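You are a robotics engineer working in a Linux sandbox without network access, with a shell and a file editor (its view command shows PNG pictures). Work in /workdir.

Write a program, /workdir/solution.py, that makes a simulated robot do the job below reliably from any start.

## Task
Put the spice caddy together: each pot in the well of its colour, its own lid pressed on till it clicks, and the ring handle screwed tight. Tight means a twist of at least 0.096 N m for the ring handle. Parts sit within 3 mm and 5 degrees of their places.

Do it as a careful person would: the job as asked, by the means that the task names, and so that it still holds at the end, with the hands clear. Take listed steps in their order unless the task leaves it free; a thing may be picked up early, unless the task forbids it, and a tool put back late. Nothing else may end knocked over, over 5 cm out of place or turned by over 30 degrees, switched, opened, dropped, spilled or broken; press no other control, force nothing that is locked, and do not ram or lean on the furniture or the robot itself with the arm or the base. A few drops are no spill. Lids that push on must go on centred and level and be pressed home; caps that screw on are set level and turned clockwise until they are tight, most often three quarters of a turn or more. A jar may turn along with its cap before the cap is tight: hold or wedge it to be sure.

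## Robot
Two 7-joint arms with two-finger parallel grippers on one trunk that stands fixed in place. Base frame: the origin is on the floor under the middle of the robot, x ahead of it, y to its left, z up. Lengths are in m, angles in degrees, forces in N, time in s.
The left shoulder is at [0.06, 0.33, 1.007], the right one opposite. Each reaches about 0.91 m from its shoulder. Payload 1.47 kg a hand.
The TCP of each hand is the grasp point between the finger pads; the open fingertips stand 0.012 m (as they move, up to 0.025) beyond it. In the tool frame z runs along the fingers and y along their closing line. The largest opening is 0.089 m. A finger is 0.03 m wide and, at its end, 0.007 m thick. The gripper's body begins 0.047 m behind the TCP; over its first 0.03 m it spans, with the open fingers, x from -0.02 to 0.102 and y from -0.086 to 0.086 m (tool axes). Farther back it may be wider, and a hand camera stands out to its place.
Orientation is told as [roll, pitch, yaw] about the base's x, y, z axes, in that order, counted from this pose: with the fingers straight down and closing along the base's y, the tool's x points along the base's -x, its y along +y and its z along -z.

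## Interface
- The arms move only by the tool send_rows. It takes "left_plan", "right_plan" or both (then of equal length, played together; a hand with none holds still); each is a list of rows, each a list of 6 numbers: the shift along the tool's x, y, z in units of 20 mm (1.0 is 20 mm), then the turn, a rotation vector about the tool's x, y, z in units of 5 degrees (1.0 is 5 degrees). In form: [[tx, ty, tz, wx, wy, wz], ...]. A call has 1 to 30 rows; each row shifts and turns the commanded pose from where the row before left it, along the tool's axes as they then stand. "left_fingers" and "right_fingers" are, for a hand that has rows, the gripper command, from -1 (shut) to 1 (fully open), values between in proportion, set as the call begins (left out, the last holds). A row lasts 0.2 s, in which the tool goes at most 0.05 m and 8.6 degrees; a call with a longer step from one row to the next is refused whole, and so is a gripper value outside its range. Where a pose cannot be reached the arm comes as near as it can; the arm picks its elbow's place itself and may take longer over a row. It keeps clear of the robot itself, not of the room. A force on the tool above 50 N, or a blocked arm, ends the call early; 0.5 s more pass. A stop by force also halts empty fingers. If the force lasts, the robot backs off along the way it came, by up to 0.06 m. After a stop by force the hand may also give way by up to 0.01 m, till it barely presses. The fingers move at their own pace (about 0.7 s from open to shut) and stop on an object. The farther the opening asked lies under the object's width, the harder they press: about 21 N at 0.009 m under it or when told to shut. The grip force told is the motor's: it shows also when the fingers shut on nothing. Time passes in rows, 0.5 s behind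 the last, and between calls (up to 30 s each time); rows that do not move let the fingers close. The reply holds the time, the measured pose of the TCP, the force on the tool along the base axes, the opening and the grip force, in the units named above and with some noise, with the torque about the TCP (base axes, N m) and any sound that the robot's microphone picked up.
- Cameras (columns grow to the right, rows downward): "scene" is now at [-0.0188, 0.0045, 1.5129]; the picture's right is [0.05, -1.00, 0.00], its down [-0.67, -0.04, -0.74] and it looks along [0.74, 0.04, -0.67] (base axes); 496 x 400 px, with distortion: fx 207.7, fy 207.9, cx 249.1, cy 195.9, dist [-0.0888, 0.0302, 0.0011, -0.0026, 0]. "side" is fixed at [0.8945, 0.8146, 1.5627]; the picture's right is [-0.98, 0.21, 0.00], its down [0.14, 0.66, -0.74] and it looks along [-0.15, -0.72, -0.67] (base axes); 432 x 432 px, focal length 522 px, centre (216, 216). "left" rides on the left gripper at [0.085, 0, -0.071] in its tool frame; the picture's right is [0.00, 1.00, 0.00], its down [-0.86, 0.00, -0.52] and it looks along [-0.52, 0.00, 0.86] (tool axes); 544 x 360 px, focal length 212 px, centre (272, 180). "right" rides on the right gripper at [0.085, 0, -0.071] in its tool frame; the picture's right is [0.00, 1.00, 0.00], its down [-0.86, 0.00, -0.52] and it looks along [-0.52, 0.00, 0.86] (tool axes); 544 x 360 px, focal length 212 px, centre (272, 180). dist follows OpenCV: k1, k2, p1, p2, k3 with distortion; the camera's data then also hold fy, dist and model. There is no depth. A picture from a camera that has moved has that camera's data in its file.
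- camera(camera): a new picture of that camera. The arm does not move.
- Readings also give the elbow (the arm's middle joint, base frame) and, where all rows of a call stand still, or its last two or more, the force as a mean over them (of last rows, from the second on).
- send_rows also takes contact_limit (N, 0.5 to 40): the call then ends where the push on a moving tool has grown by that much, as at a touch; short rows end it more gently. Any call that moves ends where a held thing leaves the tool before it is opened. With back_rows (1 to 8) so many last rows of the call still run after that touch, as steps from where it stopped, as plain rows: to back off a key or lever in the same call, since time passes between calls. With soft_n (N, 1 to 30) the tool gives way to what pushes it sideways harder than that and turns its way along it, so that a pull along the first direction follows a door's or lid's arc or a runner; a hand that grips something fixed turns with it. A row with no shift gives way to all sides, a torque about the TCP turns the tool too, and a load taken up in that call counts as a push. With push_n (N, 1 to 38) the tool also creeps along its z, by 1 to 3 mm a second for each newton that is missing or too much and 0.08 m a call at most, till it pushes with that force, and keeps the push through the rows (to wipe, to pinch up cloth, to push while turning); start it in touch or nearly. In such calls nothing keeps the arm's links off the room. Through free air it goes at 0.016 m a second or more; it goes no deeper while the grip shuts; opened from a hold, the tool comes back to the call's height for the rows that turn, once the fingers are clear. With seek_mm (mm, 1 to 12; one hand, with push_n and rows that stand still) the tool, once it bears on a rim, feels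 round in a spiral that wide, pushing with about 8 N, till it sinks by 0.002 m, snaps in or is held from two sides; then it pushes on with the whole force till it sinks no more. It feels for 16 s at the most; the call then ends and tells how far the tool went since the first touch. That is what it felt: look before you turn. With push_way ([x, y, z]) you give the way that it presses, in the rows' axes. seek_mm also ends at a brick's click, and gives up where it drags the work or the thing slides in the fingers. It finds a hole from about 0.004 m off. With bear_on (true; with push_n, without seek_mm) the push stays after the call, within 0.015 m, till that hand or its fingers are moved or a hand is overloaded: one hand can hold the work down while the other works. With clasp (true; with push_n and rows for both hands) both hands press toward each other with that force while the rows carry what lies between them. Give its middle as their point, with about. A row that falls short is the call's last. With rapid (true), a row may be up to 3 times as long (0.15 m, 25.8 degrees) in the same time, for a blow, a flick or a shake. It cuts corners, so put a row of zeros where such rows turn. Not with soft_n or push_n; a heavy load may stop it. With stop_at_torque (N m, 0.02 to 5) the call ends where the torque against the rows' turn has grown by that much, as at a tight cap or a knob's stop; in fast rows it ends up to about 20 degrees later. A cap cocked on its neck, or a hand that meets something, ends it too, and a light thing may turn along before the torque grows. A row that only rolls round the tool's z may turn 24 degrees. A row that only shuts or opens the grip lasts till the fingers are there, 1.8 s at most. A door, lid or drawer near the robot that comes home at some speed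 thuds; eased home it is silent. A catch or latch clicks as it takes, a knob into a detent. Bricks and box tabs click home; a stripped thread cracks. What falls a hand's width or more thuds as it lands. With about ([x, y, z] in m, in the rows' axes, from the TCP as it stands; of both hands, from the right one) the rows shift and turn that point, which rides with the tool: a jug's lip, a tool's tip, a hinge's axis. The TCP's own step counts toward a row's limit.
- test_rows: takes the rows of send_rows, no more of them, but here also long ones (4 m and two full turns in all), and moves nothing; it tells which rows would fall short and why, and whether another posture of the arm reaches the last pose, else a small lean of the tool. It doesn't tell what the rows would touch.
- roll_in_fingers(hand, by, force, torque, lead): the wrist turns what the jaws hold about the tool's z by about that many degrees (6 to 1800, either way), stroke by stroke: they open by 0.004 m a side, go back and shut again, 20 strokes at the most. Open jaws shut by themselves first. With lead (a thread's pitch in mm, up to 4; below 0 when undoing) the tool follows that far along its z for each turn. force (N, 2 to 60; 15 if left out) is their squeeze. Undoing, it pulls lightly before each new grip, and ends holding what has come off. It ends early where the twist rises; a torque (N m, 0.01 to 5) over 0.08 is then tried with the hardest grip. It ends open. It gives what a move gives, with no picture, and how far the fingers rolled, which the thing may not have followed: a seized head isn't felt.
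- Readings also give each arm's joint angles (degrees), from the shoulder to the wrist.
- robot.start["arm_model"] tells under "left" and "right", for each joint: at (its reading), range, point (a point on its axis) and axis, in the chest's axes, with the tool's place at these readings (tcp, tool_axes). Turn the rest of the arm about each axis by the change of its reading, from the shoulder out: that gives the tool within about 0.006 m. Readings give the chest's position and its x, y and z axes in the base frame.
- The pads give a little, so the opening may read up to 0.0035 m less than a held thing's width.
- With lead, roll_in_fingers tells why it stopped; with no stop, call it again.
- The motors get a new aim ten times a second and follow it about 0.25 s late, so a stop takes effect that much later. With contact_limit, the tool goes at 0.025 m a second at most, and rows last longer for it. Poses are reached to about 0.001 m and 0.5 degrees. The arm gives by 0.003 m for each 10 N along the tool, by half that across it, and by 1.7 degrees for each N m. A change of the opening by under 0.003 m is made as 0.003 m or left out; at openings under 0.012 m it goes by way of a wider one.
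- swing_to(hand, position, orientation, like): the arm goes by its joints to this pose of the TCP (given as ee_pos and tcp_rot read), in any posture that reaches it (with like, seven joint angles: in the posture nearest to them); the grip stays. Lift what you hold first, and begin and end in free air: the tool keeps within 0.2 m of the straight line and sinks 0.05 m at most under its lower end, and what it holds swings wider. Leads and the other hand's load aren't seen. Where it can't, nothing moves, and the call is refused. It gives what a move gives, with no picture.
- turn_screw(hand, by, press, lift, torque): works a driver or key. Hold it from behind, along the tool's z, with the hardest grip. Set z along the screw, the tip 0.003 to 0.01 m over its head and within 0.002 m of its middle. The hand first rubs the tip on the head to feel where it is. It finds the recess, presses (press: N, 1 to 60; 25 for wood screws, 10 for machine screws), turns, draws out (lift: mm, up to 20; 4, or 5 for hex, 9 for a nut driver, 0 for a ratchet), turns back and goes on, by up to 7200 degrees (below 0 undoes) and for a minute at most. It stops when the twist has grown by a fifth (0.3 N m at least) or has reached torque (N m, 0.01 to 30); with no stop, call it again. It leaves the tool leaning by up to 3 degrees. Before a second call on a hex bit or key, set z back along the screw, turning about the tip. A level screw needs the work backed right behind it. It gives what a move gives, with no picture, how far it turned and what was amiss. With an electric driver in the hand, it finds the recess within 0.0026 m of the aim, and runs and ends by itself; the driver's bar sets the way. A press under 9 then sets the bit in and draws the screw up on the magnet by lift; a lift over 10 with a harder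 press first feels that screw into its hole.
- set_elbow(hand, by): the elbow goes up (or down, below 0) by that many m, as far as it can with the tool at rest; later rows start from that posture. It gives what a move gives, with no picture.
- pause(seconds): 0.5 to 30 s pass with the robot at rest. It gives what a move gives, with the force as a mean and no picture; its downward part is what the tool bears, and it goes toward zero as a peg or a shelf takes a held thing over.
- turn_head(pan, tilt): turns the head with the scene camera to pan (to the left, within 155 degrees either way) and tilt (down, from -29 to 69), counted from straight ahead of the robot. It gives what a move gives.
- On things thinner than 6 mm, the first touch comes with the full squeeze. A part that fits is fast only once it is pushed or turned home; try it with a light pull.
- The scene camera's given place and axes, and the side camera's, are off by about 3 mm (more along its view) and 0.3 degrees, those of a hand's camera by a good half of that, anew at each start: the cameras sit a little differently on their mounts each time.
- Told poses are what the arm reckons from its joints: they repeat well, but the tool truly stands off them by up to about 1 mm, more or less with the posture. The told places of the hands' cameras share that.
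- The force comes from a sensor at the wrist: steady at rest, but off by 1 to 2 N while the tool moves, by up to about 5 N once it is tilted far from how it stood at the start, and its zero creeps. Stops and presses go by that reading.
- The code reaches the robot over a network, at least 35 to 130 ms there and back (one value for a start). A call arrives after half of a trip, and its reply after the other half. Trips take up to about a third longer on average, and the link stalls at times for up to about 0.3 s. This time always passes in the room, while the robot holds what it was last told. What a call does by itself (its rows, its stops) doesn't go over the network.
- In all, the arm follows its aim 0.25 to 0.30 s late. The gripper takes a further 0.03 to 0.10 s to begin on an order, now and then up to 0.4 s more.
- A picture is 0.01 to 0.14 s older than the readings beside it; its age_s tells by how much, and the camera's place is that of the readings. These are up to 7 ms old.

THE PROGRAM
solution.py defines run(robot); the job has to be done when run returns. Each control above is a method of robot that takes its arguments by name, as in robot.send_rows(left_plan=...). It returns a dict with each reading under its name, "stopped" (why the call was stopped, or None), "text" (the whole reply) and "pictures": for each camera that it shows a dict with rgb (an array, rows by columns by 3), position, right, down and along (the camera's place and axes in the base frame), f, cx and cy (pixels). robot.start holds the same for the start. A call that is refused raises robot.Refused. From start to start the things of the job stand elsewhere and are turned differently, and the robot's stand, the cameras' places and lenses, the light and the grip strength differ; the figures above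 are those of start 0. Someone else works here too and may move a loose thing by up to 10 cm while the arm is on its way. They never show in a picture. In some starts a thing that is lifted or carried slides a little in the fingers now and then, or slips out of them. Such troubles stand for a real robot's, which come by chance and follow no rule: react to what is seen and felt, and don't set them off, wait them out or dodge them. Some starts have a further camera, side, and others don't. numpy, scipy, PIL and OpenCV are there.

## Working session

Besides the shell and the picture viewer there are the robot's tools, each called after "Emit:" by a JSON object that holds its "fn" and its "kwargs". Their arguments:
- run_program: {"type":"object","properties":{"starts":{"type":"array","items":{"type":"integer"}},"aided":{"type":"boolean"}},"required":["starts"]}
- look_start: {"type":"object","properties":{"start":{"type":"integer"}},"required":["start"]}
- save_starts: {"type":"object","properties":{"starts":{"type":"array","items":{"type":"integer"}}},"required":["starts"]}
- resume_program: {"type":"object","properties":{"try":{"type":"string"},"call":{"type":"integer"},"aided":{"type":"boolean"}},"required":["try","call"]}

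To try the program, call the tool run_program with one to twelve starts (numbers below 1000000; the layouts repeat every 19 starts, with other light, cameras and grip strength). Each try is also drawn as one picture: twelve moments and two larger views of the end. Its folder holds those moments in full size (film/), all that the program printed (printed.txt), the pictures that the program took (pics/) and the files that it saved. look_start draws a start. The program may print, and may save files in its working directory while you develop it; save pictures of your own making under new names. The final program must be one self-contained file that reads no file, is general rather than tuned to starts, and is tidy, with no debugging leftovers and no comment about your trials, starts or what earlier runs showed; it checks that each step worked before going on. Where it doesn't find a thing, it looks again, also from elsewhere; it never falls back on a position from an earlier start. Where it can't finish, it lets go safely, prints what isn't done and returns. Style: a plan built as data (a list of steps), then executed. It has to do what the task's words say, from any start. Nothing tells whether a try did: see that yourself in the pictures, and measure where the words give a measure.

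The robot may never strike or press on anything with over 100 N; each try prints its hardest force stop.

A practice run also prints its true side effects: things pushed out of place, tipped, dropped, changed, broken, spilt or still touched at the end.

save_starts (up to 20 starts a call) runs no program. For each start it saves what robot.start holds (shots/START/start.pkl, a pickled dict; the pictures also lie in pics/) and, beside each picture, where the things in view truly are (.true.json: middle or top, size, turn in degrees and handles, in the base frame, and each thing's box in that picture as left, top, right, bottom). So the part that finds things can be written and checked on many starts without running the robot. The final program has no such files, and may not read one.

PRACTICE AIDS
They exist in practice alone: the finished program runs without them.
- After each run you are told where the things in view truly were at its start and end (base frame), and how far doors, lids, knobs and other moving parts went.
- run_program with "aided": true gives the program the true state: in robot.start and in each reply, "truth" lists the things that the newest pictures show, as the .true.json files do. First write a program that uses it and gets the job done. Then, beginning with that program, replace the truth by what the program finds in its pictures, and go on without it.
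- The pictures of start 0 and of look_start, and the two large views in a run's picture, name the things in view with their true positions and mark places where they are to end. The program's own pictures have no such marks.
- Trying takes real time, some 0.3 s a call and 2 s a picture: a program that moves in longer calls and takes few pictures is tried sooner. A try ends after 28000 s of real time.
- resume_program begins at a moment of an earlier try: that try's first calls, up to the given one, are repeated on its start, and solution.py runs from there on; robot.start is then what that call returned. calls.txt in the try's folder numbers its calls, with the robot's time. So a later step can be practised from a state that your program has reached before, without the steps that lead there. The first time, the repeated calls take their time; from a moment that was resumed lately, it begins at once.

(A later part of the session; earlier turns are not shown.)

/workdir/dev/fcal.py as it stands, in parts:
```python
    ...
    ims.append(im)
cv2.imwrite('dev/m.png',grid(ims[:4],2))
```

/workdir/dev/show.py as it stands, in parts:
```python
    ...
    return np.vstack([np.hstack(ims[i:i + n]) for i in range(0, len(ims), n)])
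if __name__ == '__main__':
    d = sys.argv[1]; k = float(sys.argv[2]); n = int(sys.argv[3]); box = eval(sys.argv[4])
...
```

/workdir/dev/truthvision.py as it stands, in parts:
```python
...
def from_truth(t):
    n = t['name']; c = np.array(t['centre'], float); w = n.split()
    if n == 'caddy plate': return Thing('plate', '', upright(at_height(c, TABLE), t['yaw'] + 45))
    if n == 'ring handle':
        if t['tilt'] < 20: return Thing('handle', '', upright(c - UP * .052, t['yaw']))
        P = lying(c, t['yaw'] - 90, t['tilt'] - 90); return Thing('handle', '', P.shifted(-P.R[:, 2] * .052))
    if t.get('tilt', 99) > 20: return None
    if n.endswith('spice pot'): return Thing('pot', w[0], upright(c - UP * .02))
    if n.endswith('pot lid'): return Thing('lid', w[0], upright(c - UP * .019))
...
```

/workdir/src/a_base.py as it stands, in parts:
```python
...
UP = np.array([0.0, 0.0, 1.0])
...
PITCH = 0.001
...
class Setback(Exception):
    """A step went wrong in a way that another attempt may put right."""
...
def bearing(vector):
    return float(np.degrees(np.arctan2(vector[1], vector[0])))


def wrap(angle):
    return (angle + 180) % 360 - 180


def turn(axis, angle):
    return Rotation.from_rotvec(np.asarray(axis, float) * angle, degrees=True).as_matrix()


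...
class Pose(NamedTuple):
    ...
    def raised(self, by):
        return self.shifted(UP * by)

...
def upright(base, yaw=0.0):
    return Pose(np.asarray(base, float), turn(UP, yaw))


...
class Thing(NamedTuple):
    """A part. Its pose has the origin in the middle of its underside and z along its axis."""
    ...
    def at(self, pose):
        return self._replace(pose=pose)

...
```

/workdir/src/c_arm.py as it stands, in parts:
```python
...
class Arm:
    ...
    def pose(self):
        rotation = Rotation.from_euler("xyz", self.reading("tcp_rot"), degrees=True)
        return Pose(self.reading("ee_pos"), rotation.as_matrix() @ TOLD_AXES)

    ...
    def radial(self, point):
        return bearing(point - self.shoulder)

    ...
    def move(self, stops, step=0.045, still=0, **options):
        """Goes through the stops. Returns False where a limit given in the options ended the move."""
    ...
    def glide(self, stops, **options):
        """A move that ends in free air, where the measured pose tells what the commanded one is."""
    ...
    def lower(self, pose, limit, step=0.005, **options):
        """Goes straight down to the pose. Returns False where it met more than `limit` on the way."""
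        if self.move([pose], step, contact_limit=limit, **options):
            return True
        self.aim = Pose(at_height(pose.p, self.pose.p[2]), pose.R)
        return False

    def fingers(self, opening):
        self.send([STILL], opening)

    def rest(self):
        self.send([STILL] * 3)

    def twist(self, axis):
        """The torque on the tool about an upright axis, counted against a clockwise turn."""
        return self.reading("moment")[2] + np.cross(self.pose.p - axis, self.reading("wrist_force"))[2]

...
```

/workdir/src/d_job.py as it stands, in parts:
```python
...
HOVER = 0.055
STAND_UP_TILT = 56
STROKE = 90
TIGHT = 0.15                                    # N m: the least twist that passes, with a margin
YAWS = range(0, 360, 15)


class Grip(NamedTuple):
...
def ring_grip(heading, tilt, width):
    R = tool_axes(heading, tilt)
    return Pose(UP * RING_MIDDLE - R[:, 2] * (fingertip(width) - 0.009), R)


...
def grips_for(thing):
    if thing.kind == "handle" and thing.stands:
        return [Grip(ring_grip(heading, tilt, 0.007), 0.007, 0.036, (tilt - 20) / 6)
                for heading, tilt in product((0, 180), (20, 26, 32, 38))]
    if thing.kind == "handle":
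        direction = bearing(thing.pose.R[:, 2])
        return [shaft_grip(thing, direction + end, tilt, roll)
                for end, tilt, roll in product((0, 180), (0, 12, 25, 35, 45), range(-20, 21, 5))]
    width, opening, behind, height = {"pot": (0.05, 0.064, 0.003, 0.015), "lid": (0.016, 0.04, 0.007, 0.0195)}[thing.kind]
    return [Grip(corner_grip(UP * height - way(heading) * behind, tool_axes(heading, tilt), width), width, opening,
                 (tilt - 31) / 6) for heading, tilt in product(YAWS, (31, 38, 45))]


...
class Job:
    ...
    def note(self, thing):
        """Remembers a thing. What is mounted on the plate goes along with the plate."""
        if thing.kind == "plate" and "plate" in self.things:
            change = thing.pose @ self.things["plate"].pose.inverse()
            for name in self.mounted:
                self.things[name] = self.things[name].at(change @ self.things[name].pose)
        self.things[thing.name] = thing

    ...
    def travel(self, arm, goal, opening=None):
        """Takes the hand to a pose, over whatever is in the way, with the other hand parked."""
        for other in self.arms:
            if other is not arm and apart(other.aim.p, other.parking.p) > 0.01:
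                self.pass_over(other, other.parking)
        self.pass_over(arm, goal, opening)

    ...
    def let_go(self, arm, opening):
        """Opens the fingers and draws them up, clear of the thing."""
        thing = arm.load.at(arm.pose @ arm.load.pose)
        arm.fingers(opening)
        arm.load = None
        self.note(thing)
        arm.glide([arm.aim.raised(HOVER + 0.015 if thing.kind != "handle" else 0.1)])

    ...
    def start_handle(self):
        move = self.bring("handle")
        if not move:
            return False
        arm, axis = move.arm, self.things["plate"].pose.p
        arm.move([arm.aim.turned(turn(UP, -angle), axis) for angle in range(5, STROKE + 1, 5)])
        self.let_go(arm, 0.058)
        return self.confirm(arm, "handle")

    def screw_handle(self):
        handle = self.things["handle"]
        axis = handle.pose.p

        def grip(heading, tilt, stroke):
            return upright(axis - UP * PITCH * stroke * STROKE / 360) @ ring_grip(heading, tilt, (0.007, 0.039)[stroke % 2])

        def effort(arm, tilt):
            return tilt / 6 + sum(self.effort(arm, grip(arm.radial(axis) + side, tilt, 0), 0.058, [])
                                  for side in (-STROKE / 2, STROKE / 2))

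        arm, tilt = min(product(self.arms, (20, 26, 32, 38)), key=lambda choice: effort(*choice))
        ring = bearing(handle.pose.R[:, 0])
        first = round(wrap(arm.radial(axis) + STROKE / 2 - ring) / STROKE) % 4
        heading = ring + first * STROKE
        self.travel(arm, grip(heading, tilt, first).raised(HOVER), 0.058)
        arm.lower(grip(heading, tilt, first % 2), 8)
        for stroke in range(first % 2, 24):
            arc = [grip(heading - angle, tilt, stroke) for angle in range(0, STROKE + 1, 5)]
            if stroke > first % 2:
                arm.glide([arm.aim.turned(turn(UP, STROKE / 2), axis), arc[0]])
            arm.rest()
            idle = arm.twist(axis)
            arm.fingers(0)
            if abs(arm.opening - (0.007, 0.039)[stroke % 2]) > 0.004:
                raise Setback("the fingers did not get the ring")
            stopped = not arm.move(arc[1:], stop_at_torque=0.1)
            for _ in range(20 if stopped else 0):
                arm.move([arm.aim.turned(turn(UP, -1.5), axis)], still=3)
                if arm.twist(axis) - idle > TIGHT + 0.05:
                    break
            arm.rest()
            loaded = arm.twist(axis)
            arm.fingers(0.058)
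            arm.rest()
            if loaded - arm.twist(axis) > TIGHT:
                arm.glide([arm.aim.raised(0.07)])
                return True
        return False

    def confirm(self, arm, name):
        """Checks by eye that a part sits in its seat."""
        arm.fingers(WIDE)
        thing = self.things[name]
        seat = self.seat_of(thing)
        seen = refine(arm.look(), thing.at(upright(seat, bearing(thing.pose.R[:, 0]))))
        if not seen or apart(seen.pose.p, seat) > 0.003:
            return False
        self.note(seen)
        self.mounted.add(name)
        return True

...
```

```bash
cd /workdir; python3 - <<'E'
d=open('src/d_job.py').read()
old=d[d.index('    def screw_handle('):d.index('    def confirm(')]
new='''    def screw_handle(self):
        """Turns the ring in quarter turns, held by its faces and across its rim by turns, till it is tight."""
        axis = self.things["handle"].pose.p

        def effort(arm, tilt):
            ends = [upright(axis) @ ring_grip(arm.radial(axis) + side, tilt, RING_WIDTHS[0]) for side in (-50, 50)]
            return tilt / 6 + sum(self.effort(arm, pose, RING_OPENING, []) for pose in ends)

        arm, tilt = min(product(self.arms, RING_TILTS), key=lambda choice: effort(*choice))
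        last = arm.radial(axis) - STROKE / 2
        for stroke in range(24):
            handle = self.things["handle"]
            ring = bearing(handle.pose.R[:, 0])
            quarters = int((last + STROKE + 15 - ring) // 90)
            width, angle = RING_WIDTHS[quarters % 2], ring + 90 * quarters - last
            grip = ring_grip(90 * quarters, tilt, width)
            if stroke:
                arm.glide([handle.pose.turned(turn(UP, -angle / 2), axis) @ grip, handle.pose @ grip])
            else:
                self.travel(arm, (handle.pose @ grip).raised(HOVER), RING_OPENING)
                if not arm.lower(handle.pose @ grip, 8):
                    raise Setback("the fingers met something on the way to the ring")
            if self.turn_ring(arm, grip, width, angle) > TIGHT:
                arm.glide([arm.aim.raised(0.07)])
                return True
        return False

    def turn_ring(self, arm, grip, width, angle):
        """One stroke from open fingers to open fingers. Returns the twist that the ring bore at its end."""
        handle = self.things["handle"]
        axis = handle.pose.p
        arm.rest()
        idle = arm.twist(axis)
        arm.fingers(0)
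        if abs(arm.opening - width) > 0.004:
            raise Setback("the fingers did not get the ring")
        arc = [arm.aim.turned(turn(UP, -a), axis).raised(-PITCH * a / 360) for a in np.linspace(0, angle, 19)[1:]]
        if not arm.move(arc, stop_at_torque=0.1):
            for _ in range(20):
                arm.move([arm.aim.turned(turn(UP, -1.5), axis)], still=3)
                if arm.twist(axis) - idle > TIGHT + 0.05:
                    break
        arm.rest()
        loaded = arm.twist(axis)
        turned = wrap(bearing((handle.pose @ grip).R[:, 0]) - bearing(arm.aim.R[:, 0]))
        self.note(handle.at(handle.pose.turned(turn(UP, -turned), axis).raised(-PITCH * turned / 360)))
        arm.fingers(RING_OPENING)
        arm.rest()
        return loaded - arm.twist(axis)

'''
d=d.replace(old,new)
d=d.replace("STROKE = 90\n","STROKE = 90\nRING_WIDTHS = (0.007, 0.039)                    # between its faces and across its rim\nRING_OPENING = 0.058\nRING_TILTS = (20, 26, 32, 38)\n")
d=d.replace("product((0, 180), (20, 26, 32, 38))]","product((0, 180), RING_TILTS)]")
d=d.replace("self.let_go(arm, 0.058)","self.let_go(arm, RING_OPENING)")
open('src/d_job.py','w').write(d)
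t=open('dev/truthvision.py').read()
t=t.replace("return Thing('handle', '', upright(c - UP * .052, t['yaw']))","return Thing('handle', '', upright(c - UP * .052, t['yaw']))")
open('dev/truthvision.py','w').write(t)
E
sh dev/mk_aided
```

```text
(no output)
```

Emit:
{"fn": "run_program", "kwargs": {"starts": [0,1,2,3], "aided": true}}

```text
start 0: the program ran to its end; ended at 566 s after 314 calls; force stops 0; side effects: none; picture: runs/015_start0/film.png
truly, at the start (base frame, m): caddy plate middle [0.71, 0.064, 0.758], turned -83.0 degrees; red spice pot middle [0.576, 0.288, 0.77], turned -85.0 degrees; green spice pot middle [0.793, 0.309, 0.77], turned -62.0 degrees; blue spice pot middle [0.564, 0.148, 0.77], turned -72.0 degrees; white spice pot middle [0.738, 0.212, 0.77], turned -97.0 degrees; ring handle middle [0.776, -0.117, 0.757], turned -13.0 degrees; red pot lid middle [0.641, -0.127, 0.769], turned -167.0 degrees; green pot lid middle [0.636, -0.256, 0.769], turned 168.0 degrees; blue pot lid middle [0.758, -0.253, 0.769], turned 139.0 degrees; white pot lid middle [0.554, -0.18, 0.769], turned -80.0 degrees
truly, at the end (base frame, m): caddy plate middle [0.709, 0.066, 0.758], turned -83.0 degrees; red spice pot middle [0.67, 0.097, 0.774], turned -99.0 degrees; green spice pot middle [0.678, 0.027, 0.774], turned -92.0 degrees; blue spice pot middle [0.748, 0.035, 0.774], turned -102.0 degrees; white spice pot middle [0.739, 0.105, 0.774], turned -138.0 degrees; ring handle middle [0.709, 0.066, 0.811], turned 23.0 degrees; red pot lid middle [0.67, 0.097, 0.807], turned -149.0 degrees; green pot lid middle [0.678, 0.027, 0.807], turned -177.0 degrees; blue pot lid middle [0.748, 0.035, 0.807], turned 168.0 degrees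; white pot lid middle [0.739, 0.105, 0.807], turned -41.0 degrees; water jug middle [0.65, 0.7, 0.855], turned -160.0 degrees; plain brass plate middle [0.75, -0.41, 0.76], turned 0.0 degrees
press the red lid on: the right arm stopped: stopped in row 4 (right hand): the held thing left the tool; the commanded pose is now the measured one
The spice caddy is together.

start 1: the program ran to its end; ended at 664 s after 378 calls; force stops 0; side effects: none; picture: runs/015_start1/film.png
truly, at the start (base frame, m): caddy plate middle [0.68, -0.059, 0.758], turned -89.0 degrees; red spice pot middle [0.606, 0.225, 0.77], turned -68.0 degrees; green spice pot middle [0.786, 0.222, 0.77], turned -67.0 degrees; blue spice pot middle [0.584, 0.078, 0.77], turned -102.0 degrees; white spice pot middle [0.67, 0.126, 0.77], turned -73.0 degrees; ring handle middle [0.743, -0.228, 0.757], turned -139.0 degrees; red pot lid middle [0.577, -0.208, 0.769], turned -78.0 degrees; green pot lid middle [0.768, -0.347, 0.769], turned 118.0 degrees; blue pot lid middle [0.64, -0.298, 0.769], turned -98.0 degrees; white pot lid middle [0.558, -0.323, 0.769], turned 89.0 degrees; plain brass plate middle [0.75, -0.51, 0.76], turned 0.0 degrees
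truly, at the end (base frame, m): caddy plate middle [0.68, -0.058, 0.758], turned -89.0 degrees; red spice pot middle [0.645, -0.024, 0.774], turned -94.0 degrees; green spice pot middle [0.646, -0.095, 0.774], turned -95.0 degrees; blue spice pot middle [0.716, -0.094, 0.774], turned -102.0 degrees; white spice pot middle [0.716, -0.022, 0.774], turned -43.0 degrees; ring handle middle [0.68, -0.058, 0.811], turned -111.0 degrees; red pot lid middle [0.645, -0.024, 0.807], turned -59.0 degrees; green pot lid middle [0.646, -0.095, 0.807], turned 134.0 degrees; blue pot lid middle [0.716, -0.094, 0.807], turned -89.0 degrees; white pot lid middle [0.716, -0.022, 0.807], turned 119.0 degrees; water jug middle [0.65, 0.6, 0.855], turned -160.0 degrees; plain brass plate middle [0.75, -0.51, 0.76], turned 0.0 degrees
press the blue lid on: the right arm stopped: stopped in row 8 (right hand): the held thing left the tool; the commanded pose is now the measured one
press the red lid on: the red lid did not go in
press the green lid on: the green lid did not go in
The spice caddy is together.

start 2: the program ran to its end; ended at 562 s after 319 calls; force stops 0; side effects: none; picture: runs/015_start2/film.png
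truly, at the start (base frame, m): caddy plate middle [0.699, -0.016, 0.758], turned -103.0 degrees; red spice pot middle [0.607, 0.26, 0.77], turned -65.0 degrees; green spice pot middle [0.695, 0.243, 0.77], turned -103.0 degrees; blue spice pot middle [0.556, 0.143, 0.77], turned -82.0 degrees; white spice pot middle [0.631, 0.166, 0.77], turned -102.0 degrees; ring handle middle [0.783, -0.199, 0.757], turned -15.0 degrees; red pot lid middle [0.678, -0.168, 0.769], turned 141.0 degrees; green pot lid middle [0.566, -0.206, 0.769], turned 52.0 degrees; blue pot lid middle [0.669, -0.265, 0.769], turned 64.0 degrees; white pot lid middle [0.571, -0.293, 0.769], turned 96.0 degrees
truly, at the end (base frame, m): caddy plate middle [0.695, -0.01, 0.758], turned -102.0 degrees; red spice pot middle [0.668, 0.032, 0.774], turned -111.0 degrees; green spice pot middle [0.653, -0.037, 0.774], turned -118.0 degrees; blue spice pot middle [0.723, -0.052, 0.774], turned -127.0 degrees; white spice pot middle [0.737, 0.018, 0.774], turned -103.0 degrees; ring handle middle [0.695, -0.01, 0.811], turned 17.0 degrees; red pot lid middle [0.668, 0.032, 0.807], turned 155.0 degrees; green pot lid middle [0.653, -0.037, 0.807], turned 67.0 degrees; blue pot lid middle [0.723, -0.052, 0.807], turned 93.0 degrees; white pot lid middle [0.737, 0.018, 0.807], turned 125.0 degrees; water jug middle [0.65, 0.65, 0.855], turned -160.0 degrees; plain brass plate middle [0.75, -0.46, 0.76], turned 0.0 degrees
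The spice caddy is together.

start 3: the program ran to its end; ended at 527 s after 310 calls; force stops 0; side effects: none; picture: runs/015_start3/film.png
truly, at the start (base frame, m): caddy plate middle [0.707, 0.072, 0.758], turned -90.0 degrees; red spice pot middle [0.56, 0.287, 0.77], turned -76.0 degrees; green spice pot middle [0.783, 0.273, 0.77], turned -71.0 degrees; blue spice pot middle [0.566, 0.089, 0.77], turned -60.0 degrees; white spice pot middle [0.678, 0.206, 0.77], turned -108.0 degrees; ring handle middle [0.769, -0.13, 0.757], turned -167.0 degrees; red pot lid middle [0.661, -0.113, 0.769], turned 138.0 degrees; green pot lid middle [0.57, -0.134, 0.769], turned -67.0 degrees; blue pot lid middle [0.759, -0.241, 0.769], turned 111.0 degrees; white pot lid middle [0.623, -0.247, 0.769], turned 152.0 degrees
truly, at the end (base frame, m): caddy plate middle [0.707, 0.072, 0.758], turned -90.0 degrees; red spice pot middle [0.672, 0.108, 0.774], turned -92.0 degrees; green spice pot middle [0.671, 0.037, 0.774], turned -116.0 degrees; blue spice pot middle [0.743, 0.037, 0.774], turned -60.0 degrees; white spice pot middle [0.743, 0.107, 0.774], turned -169.0 degrees; ring handle middle [0.707, 0.072, 0.811], turned 29.0 degrees; red pot lid middle [0.672, 0.108, 0.807], turned 153.0 degrees; green pot lid middle [0.671, 0.037, 0.807], turned -52.0 degrees; blue pot lid middle [0.743, 0.037, 0.807], turned 141.0 degrees; white pot lid middle [0.743, 0.107, 0.807], turned -179.0 degrees; plain brass plate middle [0.75, -0.41, 0.76], turned 0.0 degrees
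The spice caddy is together.
```

```bash
cd /workdir; grep -n -B8 -A12 "left the tool" runs/015_start0/log.txt | cut -c1-260 | head -40
```

```text
125-117 glide<travel<survey l t=202.1 [470.9, 439.6, 1069.9] [-0.3, 30.9, 179.9] F [0.0, 0.9, 0.1] Mz -0.08 o 0.0887   
126-118 glide<travel<survey r t=204.3 [579.1, -320.2, 1047.4] [-0.2, 27.9, 179.7] F [0.5, -1.0, 0.2] Mz 0.07 o 0.0887 {'fingers': 1.0}  
127-119 camera right survey<find<close_lid 
128-120 glide<travel<pick r t=207.2 [634.3, -129.0, 854.2] [0.0, 31.1, -164.9] F [0.3, -0.9, -0.1] Mz 0.07 o 0.0887 {'fingers': 1.0}  
129-121 camera right pick<close_lid 
130-122 glide<pick<close_lid r t=208.3 [634.4, -128.7, 844.8] [0.0, 31.2, -164.9] F [0.4, -1.1, 0.1] Mz 0.1 o 0.0401 {'fingers': -0.1}  
131-123 lower<pick<close_lid r t=211.0 [633.8, -128.9, 798.4] [0.0, 31.2, -164.9] F [0.5, -0.8, 0.3] Mz 0.09 o 0.0401 {'contact_limit': 8}  
132-124 fingers<pick<close_lid r t=212.2 [634.1, -128.9, 798.8] [-0.1, 30.7, -165.0] F [0.1, -0.6, 0.2] Mz 0.07 o 0.016 {'fingers': -1.0}  
133:125 glide<pick<close_lid r t=213.7 [634.1, -128.9, 829.2] [-0.1, 30.7, -165.0] F [0.4, -0.5, 0.0] Mz 0.06 o 0.0  ['stopped in row 4 (right hand): the held thing left the tool; the commanded pose is now the measured one'] 
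134:PRINT press the red lid on: the right arm stopped: stopped in row 4 (right hand): the held thing left the tool; the commanded pose is now the measured one
135-126 fingers<recover r t=214.7 [634.1, -128.7, 829.1] [-0.1, 30.7, -165.0] F [0.4, -0.7, 0.0] Mz 0.07 o 0.0199 {'fingers': -0.55}  
136-127 glide<recover r t=216.0 [633.8, -129.3, 908.9] [-0.1, 30.7, -165.0] F [0.4, -0.5, -0.2] Mz 0.05 o 0.0199   
137-128 glide<travel<survey r t=219.0 [578.0, -319.5, 1047.9] [-0.1, 28.1, -179.9] F [0.4, -0.9, -0.2] Mz 0.08 o 0.0887 {'fingers': 1.0}  
138-129 camera right survey<find<close_lid 
139-130 glide<travel<pick r t=221.8 [628.8, -124.8, 853.9] [0.1, 31.2, -165.1] F [-0.1, -0.7, 0.2] Mz 0.07 o 0.0887 {'fingers': 1.0}  
140-131 camera right pick<close_lid 
141-132 glide<pick<close_lid r t=222.9 [629.1, -125.3, 843.4] [0.1, 30.8, -164.8] F [0.5, -0.7, -0.2] Mz 0.07 o 0.0395 {'fingers': -0.1}  
142-133 lower<pick<close_lid r t=225.4 [629.3, -124.5, 799.1] [0.1, 30.9, -164.8] F [0.3, -0.8, 0.4] Mz 0.08 o 0.0395 {'contact_limit': 8}  
143-134 fingers<pick<close_lid r t=226.6 [629.1, -124.5, 798.8] [0.1, 30.8, -164.8] F [0.3, -0.9, -0.2] Mz 0.09 o 0.016 {'fingers': -1.0}  
144-135 glide<pick<close_lid r t=228.0 [629.1, -125.2, 828.5] [0.1, 30.8, -164.8] F [0.3, -0.4, -0.8] Mz 0.05 o 0.016   
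145-136 glide<travel<aim_at_seat r t=230.7 [621.7, 66.6, 862.7] [-0.1, 31.0, -150.0] F [0.2, -0.7, -0.9] Mz 0.07 o 0.016   
146-137 camera right aim_at_seat<insert<close_lid 
```

```bash
cd /workdir; awk '/===== press the blue/{f=1} /===== set the/{f=0} f' runs/015_start1/log.txt | grep -v "survey\|confirm" | cut -c1-330
```

```text
===== press the blue lid on
85 glide<travel<pick r t=139.6 [632.7, -298.2, 854.3] [0.1, 30.9, -179.9] F [1.5, -0.2, 0.3] Mz 0.05 o 0.0888 {'fingers': 1.0}  
86 camera right pick<close_lid 
87 glide<pick<close_lid r t=141.2 [632.9, -298.3, 843.4] [0.1, 30.9, -180.0] F [1.4, -0.4, 0.3] Mz 0.06 o 0.04 {'fingers': -0.1}  
88 lower<pick<close_lid r t=143.5 [633.4, -298.2, 798.9] [0.1, 30.9, 180.0] F [1.7, -0.4, 0.4] Mz 0.07 o 0.04 {'contact_limit': 8}  
89 fingers<pick<close_lid r t=144.7 [633.5, -298.0, 799.0] [0.1, 30.9, -180.0] F [1.3, 0.3, 0.5] Mz 0.05 o 0.016 {'fingers': -1.0}  
90 glide<pick<close_lid r t=146.1 [633.3, -298.1, 828.8] [0.1, 30.9, -180.0] F [1.0, -0.8, -0.6] Mz 0.08 o 0.016   
91 glide<travel<aim_at_seat r t=148.2 [660.7, -120.4, 860.3] [0.1, 30.8, -165.8] F [0.7, -0.3, 0.2] Mz 0.06 o 0.0  ['stopped in row 8 (right hand): the held thing left the tool; the commanded pose is now the measured one'] 
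PRINT press the blue lid on: the right arm stopped: stopped in row 8 (right hand): the held thing left the tool; the commanded pose is now the measured one
92 fingers<recover r t=149.2 [660.7, -120.4, 860.3] [0.1, 30.8, -165.8] F [0.7, -0.5, 0.5] Mz 0.07 o 0.02 {'fingers': -0.55}  
93 glide<recover r t=150.3 [661.1, -120.7, 940.8] [0.1, 30.8, -165.8] F [1.0, -0.6, 0.4] Mz 0.09 o 0.02   
96 glide<travel<pick r t=155.2 [652.0, -170.7, 853.6] [-0.1, 31.0, -165.1] F [1.1, -0.7, 0.2] Mz 0.1 o 0.0888 {'fingers': 1.0}  
97 camera right pick<close_lid 
98 glide<pick<close_lid r t=156.7 [652.3, -171.5, 843.8] [-0.1, 31.0, -165.1] F [1.1, 0.0, 0.5] Mz 0.06 o 0.04 {'fingers': -0.1}  
99 lower<pick<close_lid r t=159.0 [652.3, -171.2, 798.7] [-0.1, 31.0, -165.1] F [0.8, -0.3, 0.3] Mz 0.06 o 0.04 {'contact_limit': 8}  
100 fingers<pick<close_lid r t=160.2 [652.2, -171.1, 798.7] [-0.1, 31.0, -165.1] F [0.4, 0.2, 0.4] Mz 0.04 o 0.016 {'fingers': -1.0}  
101 glide<pick<close_lid r t=161.7 [652.1, -170.8, 829.0] [-0.1, 31.0, -165.1] F [0.7, -0.7, -0.6] Mz 0.09 o 0.016   
102 glide<travel<aim_at_seat r t=163.5 [661.5, -108.6, 861.8] [-0.1, 31.0, -165.1] F [0.6, -0.1, -0.6] Mz 0.04 o 0.016   
103 camera right aim_at_seat<insert<close_lid 
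104 glide<travel<insert r t=165.1 [710.1, -95.9, 853.0] [-0.1, 31.0, -165.1] F [1.0, -0.4, -0.6] Mz 0.07 o 0.016   
105 lower<insert<close_lid r t=167.2 [710.9, -95.9, 837.6] [-0.1, 31.1, -165.1] F [-0.3, -0.2, 3.3] Mz 0.07 o 0.016 {'contact_limit': 10}  
106 lower<close_lid r t=169.9 [711.7, -95.7, 833.4] [-0.3, 31.5, -165.2] F [1.1, -0.2, 0.8] Mz 0.06 o 0.0156 {'contact_limit': 18} ['heard: snap', "stopped in row 11 (right hand): the force on the tool changed by as much as was asked; the commanded pose now lies on the row's line, as far along as "] 
107 fingers<let_go<close_lid r t=170.9 [710.4, -96.6, 832.8] [0.1, 30.9, -165.0] F [1.0, -0.5, 0.3] Mz 0.08 o 0.04 {'fingers': -0.1}  
108 glide<let_go<close_lid r t=172.0 [710.3, -96.0, 903.1] [0.1, 30.9, -165.0] F [1.1, -0.7, 0.5] Mz 0.1 o 0.04   
===== press the white lid on
113 glide<travel<pick r t=178.1 [550.5, -322.7, 853.9] [0.1, 31.0, 180.0] F [1.1, -0.2, -0.1] Mz 0.03 o 0.0888 {'fingers': 1.0}  
114 camera right pick<close_lid 
115 glide<pick<close_lid r t=179.6 [550.8, -322.5, 844.4] [0.2, 30.9, -180.0] F [1.3, 0.1, 0.3] Mz 0.01 o 0.0396 {'fingers': -0.1}  
116 lower<pick<close_lid r t=182.2 [551.8, -322.7, 798.9] [0.2, 30.9, -180.0] F [1.5, -0.2, 0.2] Mz 0.03 o 0.0396 {'contact_limit': 8}  
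117 fingers<pick<close_lid r t=183.3 [551.7, -322.8, 799.0] [-0.4, 30.9, 179.7] F [1.3, 0.0, 0.1] Mz 0.02 o 0.016 {'fingers': -1.0}  
118 glide<pick<close_lid r t=184.7 [551.8, -322.7, 828.4] [-0.4, 30.9, 179.7] F [1.3, -0.1, -1.0] Mz 0.04 o 0.016   
119 glide<travel<aim_at_seat r t=187.9 [665.7, -49.6, 862.6] [-0.4, 31.2, -150.5] F [0.7, -0.1, -0.5] Mz 0.04 o 0.016   
120 camera right aim_at_seat<insert<close_lid 
121 glide<travel<insert r t=189.5 [710.1, -25.0, 853.5] [-0.6, 30.8, -150.2] F [0.3, -0.4, -0.6] Mz 0.05 o 0.016   
122 lower<insert<close_lid r t=191.8 [710.1, -25.4, 836.9] [-0.6, 30.9, -150.2] F [0.0, -0.5, 3.1] Mz 0.06 o 0.016 {'contact_limit': 10}  
123 lower<close_lid r t=194.6 [710.7, -25.0, 833.2] [-0.4, 31.5, -150.1] F [0.1, -0.5, 1.8] Mz 0.05 o 0.0156 {'contact_limit': 18} ['heard: snap', "stopped in row 11 (right hand): the force on the tool changed by as much as was asked; the commanded pose now lies on the row's line, as far along as "] 
124 fingers<let_go<close_lid r t=195.7 [709.7, -25.0, 833.2] [-0.2, 30.8, -150.0] F [0.6, -0.4, 0.0] Mz 0.06 o 0.04 {'fingers': -0.1}  
125 glide<let_go<close_lid r t=196.9 [709.6, -25.4, 902.4] [-0.1, 30.8, -150.0] F [0.2, -0.2, 0.3] Mz 0.04 o 0.04   
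===== press the red lid on
130 glide<travel<pick r t=203.0 [469.4, -439.6, 1069.9] [-0.1, 31.0, 179.9] F [1.2, -0.1, -0.1] Mz 0.03 o 0.0884   
131 glide<travel<pick l t=207.3 [569.8, -204.0, 855.5] [0.4, 31.1, 135.4] F [-0.1, 0.1, -0.1] Mz 0.01 o 0.0888 {'fingers': 1.0}  
132 glide<travel<pick l t=208.3 [572.7, -202.5, 854.2] [0.0, 30.8, 134.7] F [-0.3, -0.3, 0.1] Mz 0.04 o 0.0888 {'fingers': 1.0}  
133 camera left pick<close_lid 
134 glide<pick<close_lid l t=209.3 [572.0, -203.2, 844.0] [0.0, 30.9, 134.7] F [-0.2, -0.2, -0.1] Mz 0.03 o 0.04 {'fingers': -0.1}  
135 lower<pick<close_lid l t=211.9 [572.8, -202.9, 798.8] [0.0, 30.9, 134.7] F [-0.1, -0.3, -0.1] Mz 0.03 o 0.04 {'contact_limit': 8}  
136 fingers<pick<close_lid l t=213.4 [571.8, -202.9, 799.0] [-0.1, 30.9, 134.6] F [-0.3, 0.1, 0.3] Mz 0.02 o 0.016 {'fingers': -1.0}  
137 glide<pick<close_lid l t=214.8 [572.0, -203.5, 828.9] [0.0, 30.8, 134.7] F [-0.3, -0.5, -1.0] Mz 0.04 o 0.016   
138 glide<travel<aim_at_seat l t=217.4 [595.8, 4.7, 862.2] [0.0, 30.8, 149.6] F [0.2, -0.7, -0.3] Mz 0.04 o 0.016   
139 camera left aim_at_seat<insert<close_lid 
140 glide<travel<insert l t=219.0 [639.2, -20.2, 853.3] [0.0, 30.8, 149.6] F [0.2, 0.0, -0.3] Mz 0.0 o 0.016   
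141 lower<insert<close_lid l t=221.2 [639.9, -21.0, 843.7] [0.1, 31.4, 149.7] F [-0.4, -0.2, 1.0] Mz 0.03 o 0.016 {'contact_limit': 10} ["stopped in row 8 (left hand): the force on the tool changed by as much as was asked; the commanded pose now lies on the row's line, as far along as th"] 
142 insert<close_lid l t=238.4 [640.7, -24.1, 841.4] [-0.1, 32.0, 150.9] F [-1.6, 1.9, 8.4] Mz 0.06 o 0.016 {'push_n': 9, 'seek_mm': 4} ['the left tool went since the first touch: [0.0003, -0.0028, -0.0021]'] 
PRINT press the red lid on: the red lid did not go in
143 glide<recover l t=239.3 [638.4, -25.2, 855.0] [0.1, 31.5, 150.9] F [-0.2, -0.2, -0.5] Mz 0.03 o 0.016   
144 glide<recover l t=240.3 [641.0, -23.8, 854.8] [-0.2, 31.9, 150.8] F [-0.1, -0.5, -0.2] Mz 0.03 o 0.016   
145 glide<travel<set_down l t=243.1 [571.9, -203.0, 813.7] [-0.1, 31.0, 134.8] F [-0.2, -0.3, -0.9] Mz 0.04 o 0.016   
146 lower<set_down<recover l t=245.1 [572.6, -203.5, 802.9] [-0.1, 31.0, 134.8] F [-0.4, 0.0, 0.4] Mz 0.03 o 0.016 {'contact_limit': 6} ["stopped in row 6 (left hand): the force on the tool changed by as much as was asked; the commanded pose now lies on the row's line, as far along as th"] 
147 fingers<let_go<set_down l t=246.1 [572.6, -202.4, 802.8] [-0.1, 31.0, 134.8] F [-0.1, -0.2, 0.2] Mz 0.02 o 0.04 {'fingers': -0.1}  
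148 glide<let_go<set_down l t=247.2 [571.9, -202.4, 873.3] [-0.1, 31.0, 134.8] F [0.0, -0.3, -0.1] Mz 0.02 o 0.04   
149 fingers<recover l t=248.2 [571.9, -202.4, 873.3] [-0.1, 31.0, 134.8] F [-0.1, -0.6, -0.2] Mz 0.05 o 0.0601 {'fingers': 0.35}  
150 glide<recover l t=249.3 [572.0, -203.0, 953.9] [-0.1, 31.1, 134.8] F [-0.2, -0.2, 0.0] Mz 0.02 o 0.0601   
154 glide<travel<pick r t=257.5 [470.4, -440.0, 1069.8] [0.0, 30.9, -180.0] F [1.5, -0.1, 0.4] Mz 0.04 o 0.0884   
155 glide<travel<pick l t=262.1 [573.3, -203.4, 854.6] [0.2, 30.9, 135.1] F [-0.2, -0.4, 0.1] Mz 0.03 o 0.0888 {'fingers': 1.0}  
156 camera left pick<close_lid 
157 glide<pick<close_lid l t=263.1 [572.8, -203.2, 844.1] [0.2, 31.0, 135.1] F [-0.3, -0.4, -0.2] Mz 0.04 o 0.0404 {'fingers': -0.1}  
158 lower<pick<close_lid l t=265.7 [574.0, -203.5, 799.0] [0.2, 31.0, 135.1] F [-0.2, 0.1, 0.1] Mz 0.02 o 0.0404 {'contact_limit': 8}  
159 fingers<pick<close_lid l t=266.8 [573.9, -203.6, 799.3] [0.2, 31.0, 135.1] F [-0.5, -0.3, 0.7] Mz 0.03 o 0.016 {'fingers': -1.0}  
160 glide<pick<close_lid l t=268.2 [573.7, -203.6, 829.3] [0.2, 31.0, 135.2] F [-0.1, -0.4, -0.8] Mz 0.04 o 0.016   
161 glide<travel<aim_at_seat l t=270.8 [597.5, 3.0, 862.9] [0.0, 31.0, 150.0] F [-0.1, -0.7, -0.3] Mz 0.04 o 0.016   
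162 camera left aim_at_seat<insert<close_lid 
163 glide<travel<insert l t=272.4 [639.0, -21.9, 853.8] [0.0, 31.0, 150.0] F [-0.6, -0.3, -0.1] Mz 0.05 o 0.016   
164 lower<insert<close_lid l t=274.6 [639.6, -22.1, 838.5] [-0.1, 31.2, 150.0] F [-0.3, 0.0, 3.9] Mz 0.04 o 0.016 {'contact_limit': 10}  
165 lower<close_lid l t=277.3 [641.6, -23.3, 835.4] [0.1, 32.1, 150.1] F [-2.4, 0.8, 2.0] Mz 0.05 o 0.0156 {'contact_limit': 18} ['heard: snap', "stopped in row 11 (left hand): the force on the tool changed by as much as was asked; the commanded pose now lies on the row's line, as far along as t"] 
166 fingers<let_go<close_lid l t=278.2 [642.7, -23.4, 835.3] [0.1, 32.1, 150.1] F [-0.4, -0.4, 0.5] Mz 0.06 o 0.04 {'fingers': -0.1}  
167 glide<let_go<close_lid l t=279.4 [641.1, -22.9, 905.2] [0.1, 32.1, 150.1] F [0.0, -0.6, 0.7] Mz 0.05 o 0.04   
168 glide<let_go<close_lid l t=280.3 [638.7, -21.9, 905.1] [0.1, 31.0, 150.1] F [0.0, -0.4, 0.5] Mz 0.03 o 0.04   
===== press the green lid on
174 glide<travel<pick r t=289.5 [760.4, -345.8, 853.3] [-0.2, 30.9, -179.9] F [1.5, -0.1, 0.2] Mz 0.03 o 0.0884 {'fingers': 1.0}  
175 camera right pick<close_lid 
176 glide<pick<close_lid r t=290.6 [760.3, -346.6, 843.5] [-0.1, 30.9, -180.0] F [1.3, 0.5, 0.4] Mz -0.01 o 0.04 {'fingers': -0.1}  
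177 lower<pick<close_lid r t=292.9 [761.1, -347.6, 799.2] [-0.2, 30.9, 180.0] F [1.0, -0.1, 0.2] Mz 0.04 o 0.04 {'contact_limit': 8}  
178 fingers<pick<close_lid r t=294.1 [761.3, -346.2, 799.7] [-0.2, 30.9, 180.0] F [1.5, -0.7, 0.6] Mz 0.03 o 0.016 {'fingers': -1.0}  
179 glide<pick<close_lid r t=295.4 [761.2, -346.6, 828.5] [-0.2, 30.8, 180.0] F [1.1, -0.3, -0.9] Mz 0.05 o 0.016   
180 glide<travel<aim_at_seat r t=298.6 [592.6, -108.4, 863.3] [0.0, 31.1, -165.0] F [0.7, -0.4, -0.4] Mz 0.06 o 0.016   
181 camera right aim_at_seat<insert<close_lid 
182 glide<travel<insert r t=300.2 [639.7, -95.8, 854.4] [0.0, 31.0, -165.0] F [0.4, -0.3, -0.6] Mz 0.05 o 0.016   
183 lower<insert<close_lid r t=302.4 [640.4, -95.7, 844.8] [0.1, 31.5, -164.9] F [0.0, -0.4, 1.0] Mz 0.05 o 0.016 {'contact_limit': 10} ["stopped in row 8 (right hand): the force on the tool changed by as much as was asked; the commanded pose now lies on the row's line, as far along as t"] 
184 insert<close_lid r t=319.5 [641.7, -98.4, 842.4] [-0.1, 31.9, -164.4] F [-0.2, 1.0, 6.1] Mz 0.07 o 0.016 {'push_n': 9, 'seek_mm': 4} ['the right tool went since the first touch: [0.001, -0.0027, -0.0021]'] 
PRINT press the green lid on: the green lid did not go in
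185 glide<recover r t=320.5 [640.3, -100.4, 857.3] [-0.2, 31.3, -164.4] F [0.8, 0.2, -0.5] Mz 0.02 o 0.016   
186 glide<recover r t=321.4 [642.5, -98.3, 857.3] [-0.1, 31.8, -164.3] F [1.0, 0.0, -0.5] Mz 0.05 o 0.016   
187 glide<travel<set_down r t=324.8 [761.0, -347.9, 815.0] [0.1, 31.2, 179.7] F [1.4, -0.1, -0.8] Mz 0.04 o 0.016   
188 lower<set_down<recover r t=326.9 [760.8, -347.7, 802.9] [0.1, 31.2, 179.7] F [1.2, -0.2, 0.4] Mz 0.05 o 0.016 {'contact_limit': 6} ["stopped in row 6 (right hand): the force on the tool changed by as much as was asked; the commanded pose now lies on the row's line, as far along as t"] 
189 fingers<let_go<set_down r t=327.8 [760.8, -347.7, 802.9] [0.1, 31.2, 179.7] F [1.7, -0.4, 0.0] Mz 0.05 o 0.04 {'fingers': -0.1}  
190 glide<let_go<set_down r t=329.0 [760.2, -347.6, 872.9] [0.1, 31.2, 179.8] F [1.2, 0.0, 0.0] Mz 0.01 o 0.04   
191 fingers<recover r t=329.9 [759.7, -347.6, 873.3] [0.1, 31.2, 179.7] F [1.3, -0.4, 0.1] Mz 0.04 o 0.0601 {'fingers': 0.35}  
192 glide<recover r t=331.1 [760.2, -347.3, 953.2] [0.2, 31.2, 179.8] F [1.7, -0.2, -0.4] Mz 0.04 o 0.0601   
195 glide<travel<pick r t=336.1 [759.0, -347.9, 853.9] [0.2, 30.8, 180.0] F [1.7, 0.0, 0.1] Mz 0.02 o 0.0888 {'fingers': 1.0}  
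196 camera right pick<close_lid 
197 glide<pick<close_lid r t=337.1 [760.4, -347.8, 844.0] [0.2, 30.9, 179.9] F [0.9, -0.3, -0.1] Mz 0.06 o 0.0396 {'fingers': -0.1}  
198 lower<pick<close_lid r t=339.7 [759.9, -348.0, 800.1] [0.2, 30.9, 179.9] F [1.1, -0.3, 0.0] Mz 0.04 o 0.0396 {'contact_limit': 8}  
199 fingers<pick<close_lid r t=341.0 [759.9, -347.7, 800.1] [0.1, 30.9, -179.6] F [1.3, -0.1, 0.4] Mz 0.06 o 0.016 {'fingers': -1.0}  
200 glide<pick<close_lid r t=342.4 [759.8, -347.8, 829.7] [0.2, 30.9, -179.6] F [1.5, -0.2, -1.2] Mz 0.04 o 0.016   
201 glide<travel<aim_at_seat r t=345.6 [590.4, -109.6, 864.2] [-0.1, 30.9, -164.8] F [1.3, -0.4, -0.9] Mz 0.08 o 0.016   
202 camera right aim_at_seat<insert<close_lid 
203 glide<travel<insert r t=347.2 [638.7, -98.4, 854.4] [-0.1, 30.9, -164.9] F [0.8, -0.3, -0.5] Mz 0.05 o 0.016   
204 lower<insert<close_lid r t=349.4 [639.8, -97.7, 839.8] [-0.1, 31.0, -164.9] F [-0.6, 0.1, 4.5] Mz 0.05 o 0.016 {'contact_limit': 10}  
205 lower<close_lid r t=352.1 [640.8, -97.2, 833.5] [0.0, 31.6, -164.5] F [0.6, 0.9, 0.4] Mz 0.04 o 0.0156 {'contact_limit': 18} ['heard: snap', "stopped in row 11 (right hand): the force on the tool changed by as much as was asked; the commanded pose now lies on the row's line, as far along as "] 
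206 fingers<let_go<close_lid r t=353.2 [639.1, -98.2, 833.8] [0.2, 31.0, -164.4] F [0.8, 0.1, 0.0] Mz 0.02 o 0.04 {'fingers': -0.1}  
207 glide<let_go<close_lid r t=354.4 [639.1, -98.7, 903.6] [0.3, 31.1, -164.4] F [1.0, -0.6, 0.1] Mz 0.08 o 0.04   
```

```bash
cd /workdir; cat > dev/ds.py <<'E'
import sys, glob, pickle, os, cv2, numpy as np
np.set_printoptions(suppress=True, linewidth=200, precision=4)
def load(path):
    d = pickle.load(open(path, 'rb')); d['rgb'] = cv2.imdecode(d['png'], -1); d['path'] = path; return d
def P(run, n): return load(glob.glob(f'runs/{run}/v{n:03d}.pkl')[0])
def files(pat): return sorted(glob.glob(f'runs/{pat}/v*.pkl'))
def grid(ims, n):
    h = max(i.shape[0] for i in ims); w = max(i.shape[1] for i in ims)
    ims = [cv2.copyMakeBorder(i, 0, h - i.shape[0], 0, w - i.shape[1], 0) for i in ims]
    while len(ims) % n: ims.append(np.zeros_like(ims[0]))
    return np.vstack([np.hstack(ims[i:i + n]) for i in range(0, len(ims), n)])
def bgr(d, k=1, box=None):
    im = np.ascontiguousarray(d['rgb'][:, :, ::-1])
    if box: im = im[box[1]:box[3], box[0]:box[2]]
    im = cv2.resize(im, None, fx=k, fy=k, interpolation=cv2.INTER_CUBIC)
    cv2.putText(im, d['path'][5:-4].replace('start', ''), (3, 14), 0, .45, (0, 255, 255), 1); return im
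if __name__ == '__main__':
    ims = [bgr(load(f), float(sys.argv[1])) for a in sys.argv[3:] for f in sorted(glob.glob(f'runs/{a}.pkl'))]
    cv2.imwrite('dev/m.png', grid(ims, int(sys.argv[2])))
E
grep camera runs/015_start2/log.txt | awk '{printf "%s %s %s; ", $1,$3,$4}'; python3 dev/ds.py 1 3 015_start2/v006 015_start2/v008 015_start0/v00[5-9] 015_start1/v00[5-9] 015_start3/v00[5-9] 014_start17/v006
```

```text
6 right survey<get_ready; 9 left survey<get_ready; 11 left survey<find<seat_pot; 14 right pick<seat_pot; 20 right aim_at_seat<insert<seat_pot; 26 right confirm<seat_pot; 29 left survey<find<seat_pot; 32 right pick<seat_pot; 38 right aim_at_seat<insert<seat_pot; 45 right confirm<seat_pot; 48 left survey<find<seat_pot; 51 right pick<seat_pot; 57 right aim_at_seat<insert<seat_pot; 63 right confirm<seat_pot; 66 left survey<find<seat_pot; 69 right pick<seat_pot; 75 right aim_at_seat<insert<seat_pot; 81 right confirm<seat_pot; 84 left survey<find<seat_pot; 87 right pick<seat_pot; 93 right aim_at_seat<insert<seat_pot; 99 right confirm<seat_pot; 101 right survey<find<close_lid; 103 right pick<close_lid; 109 right aim_at_seat<insert<close_lid; 117 right confirm<close_lid; 119 right survey<find<close_lid; 122 right pick<close_lid; 128 right aim_at_seat<insert<close_lid; 136 right confirm<close_lid; 138 right survey<find<close_lid; 140 right pick<close_lid; 146 right aim_at_seat<insert<close_lid; 154 right confirm<close_lid; 156 right survey<find<close_lid; 158 right pick<close_lid; 164 right aim_at_seat<insert<close_lid; 172 right confirm<close_lid; 174 right survey<find<start_handle; 176 right pick<start_handle; 186 right survey<find<start_handle; 189 left pick<start_handle; 195 left aim_at_seat<insert<start_handle; 202 left confirm<start_handle; 
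```

View /workdir/dev/m.png

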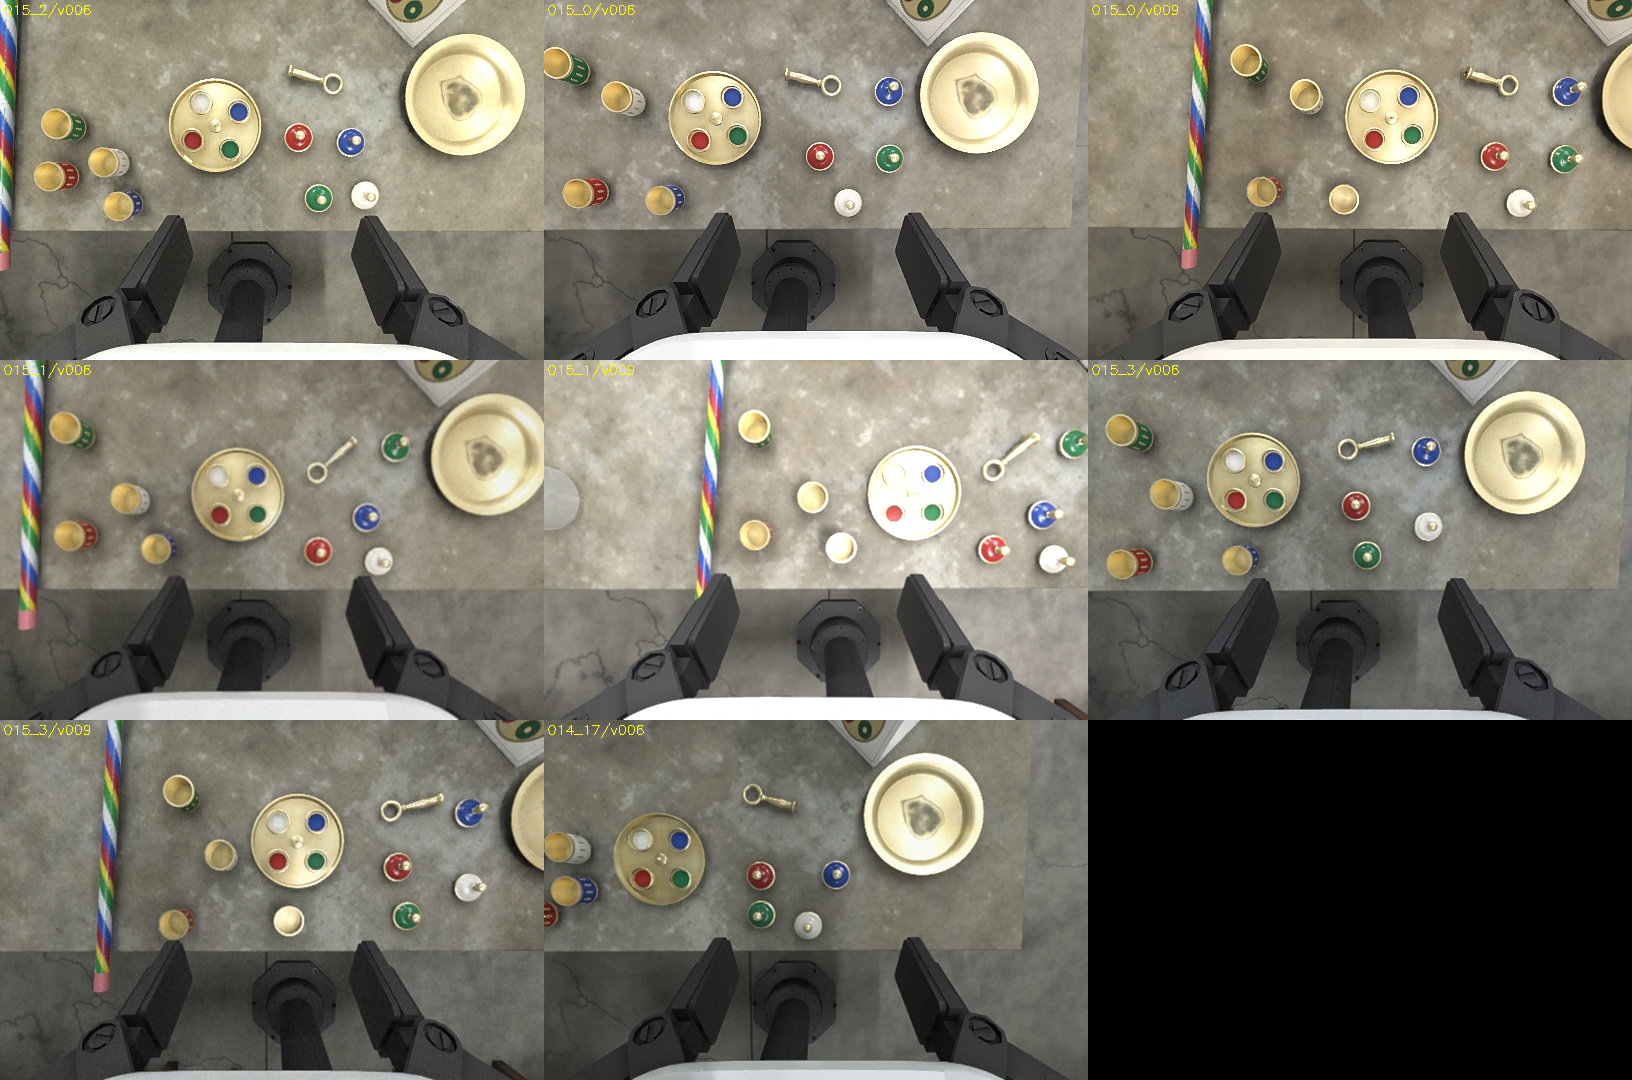

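```bash
cd /workdir; python3 dev/ds.py 1 3 015_start2/v014 015_start2/v020 015_start2/v026 015_start2/v075 015_start2/v103 015_start2/v109 015_start2/v117 015_start2/v164 015_start2/v176 015_start2/v189 015_start2/v195 015_start2/v202
```

```text
(no output)
```

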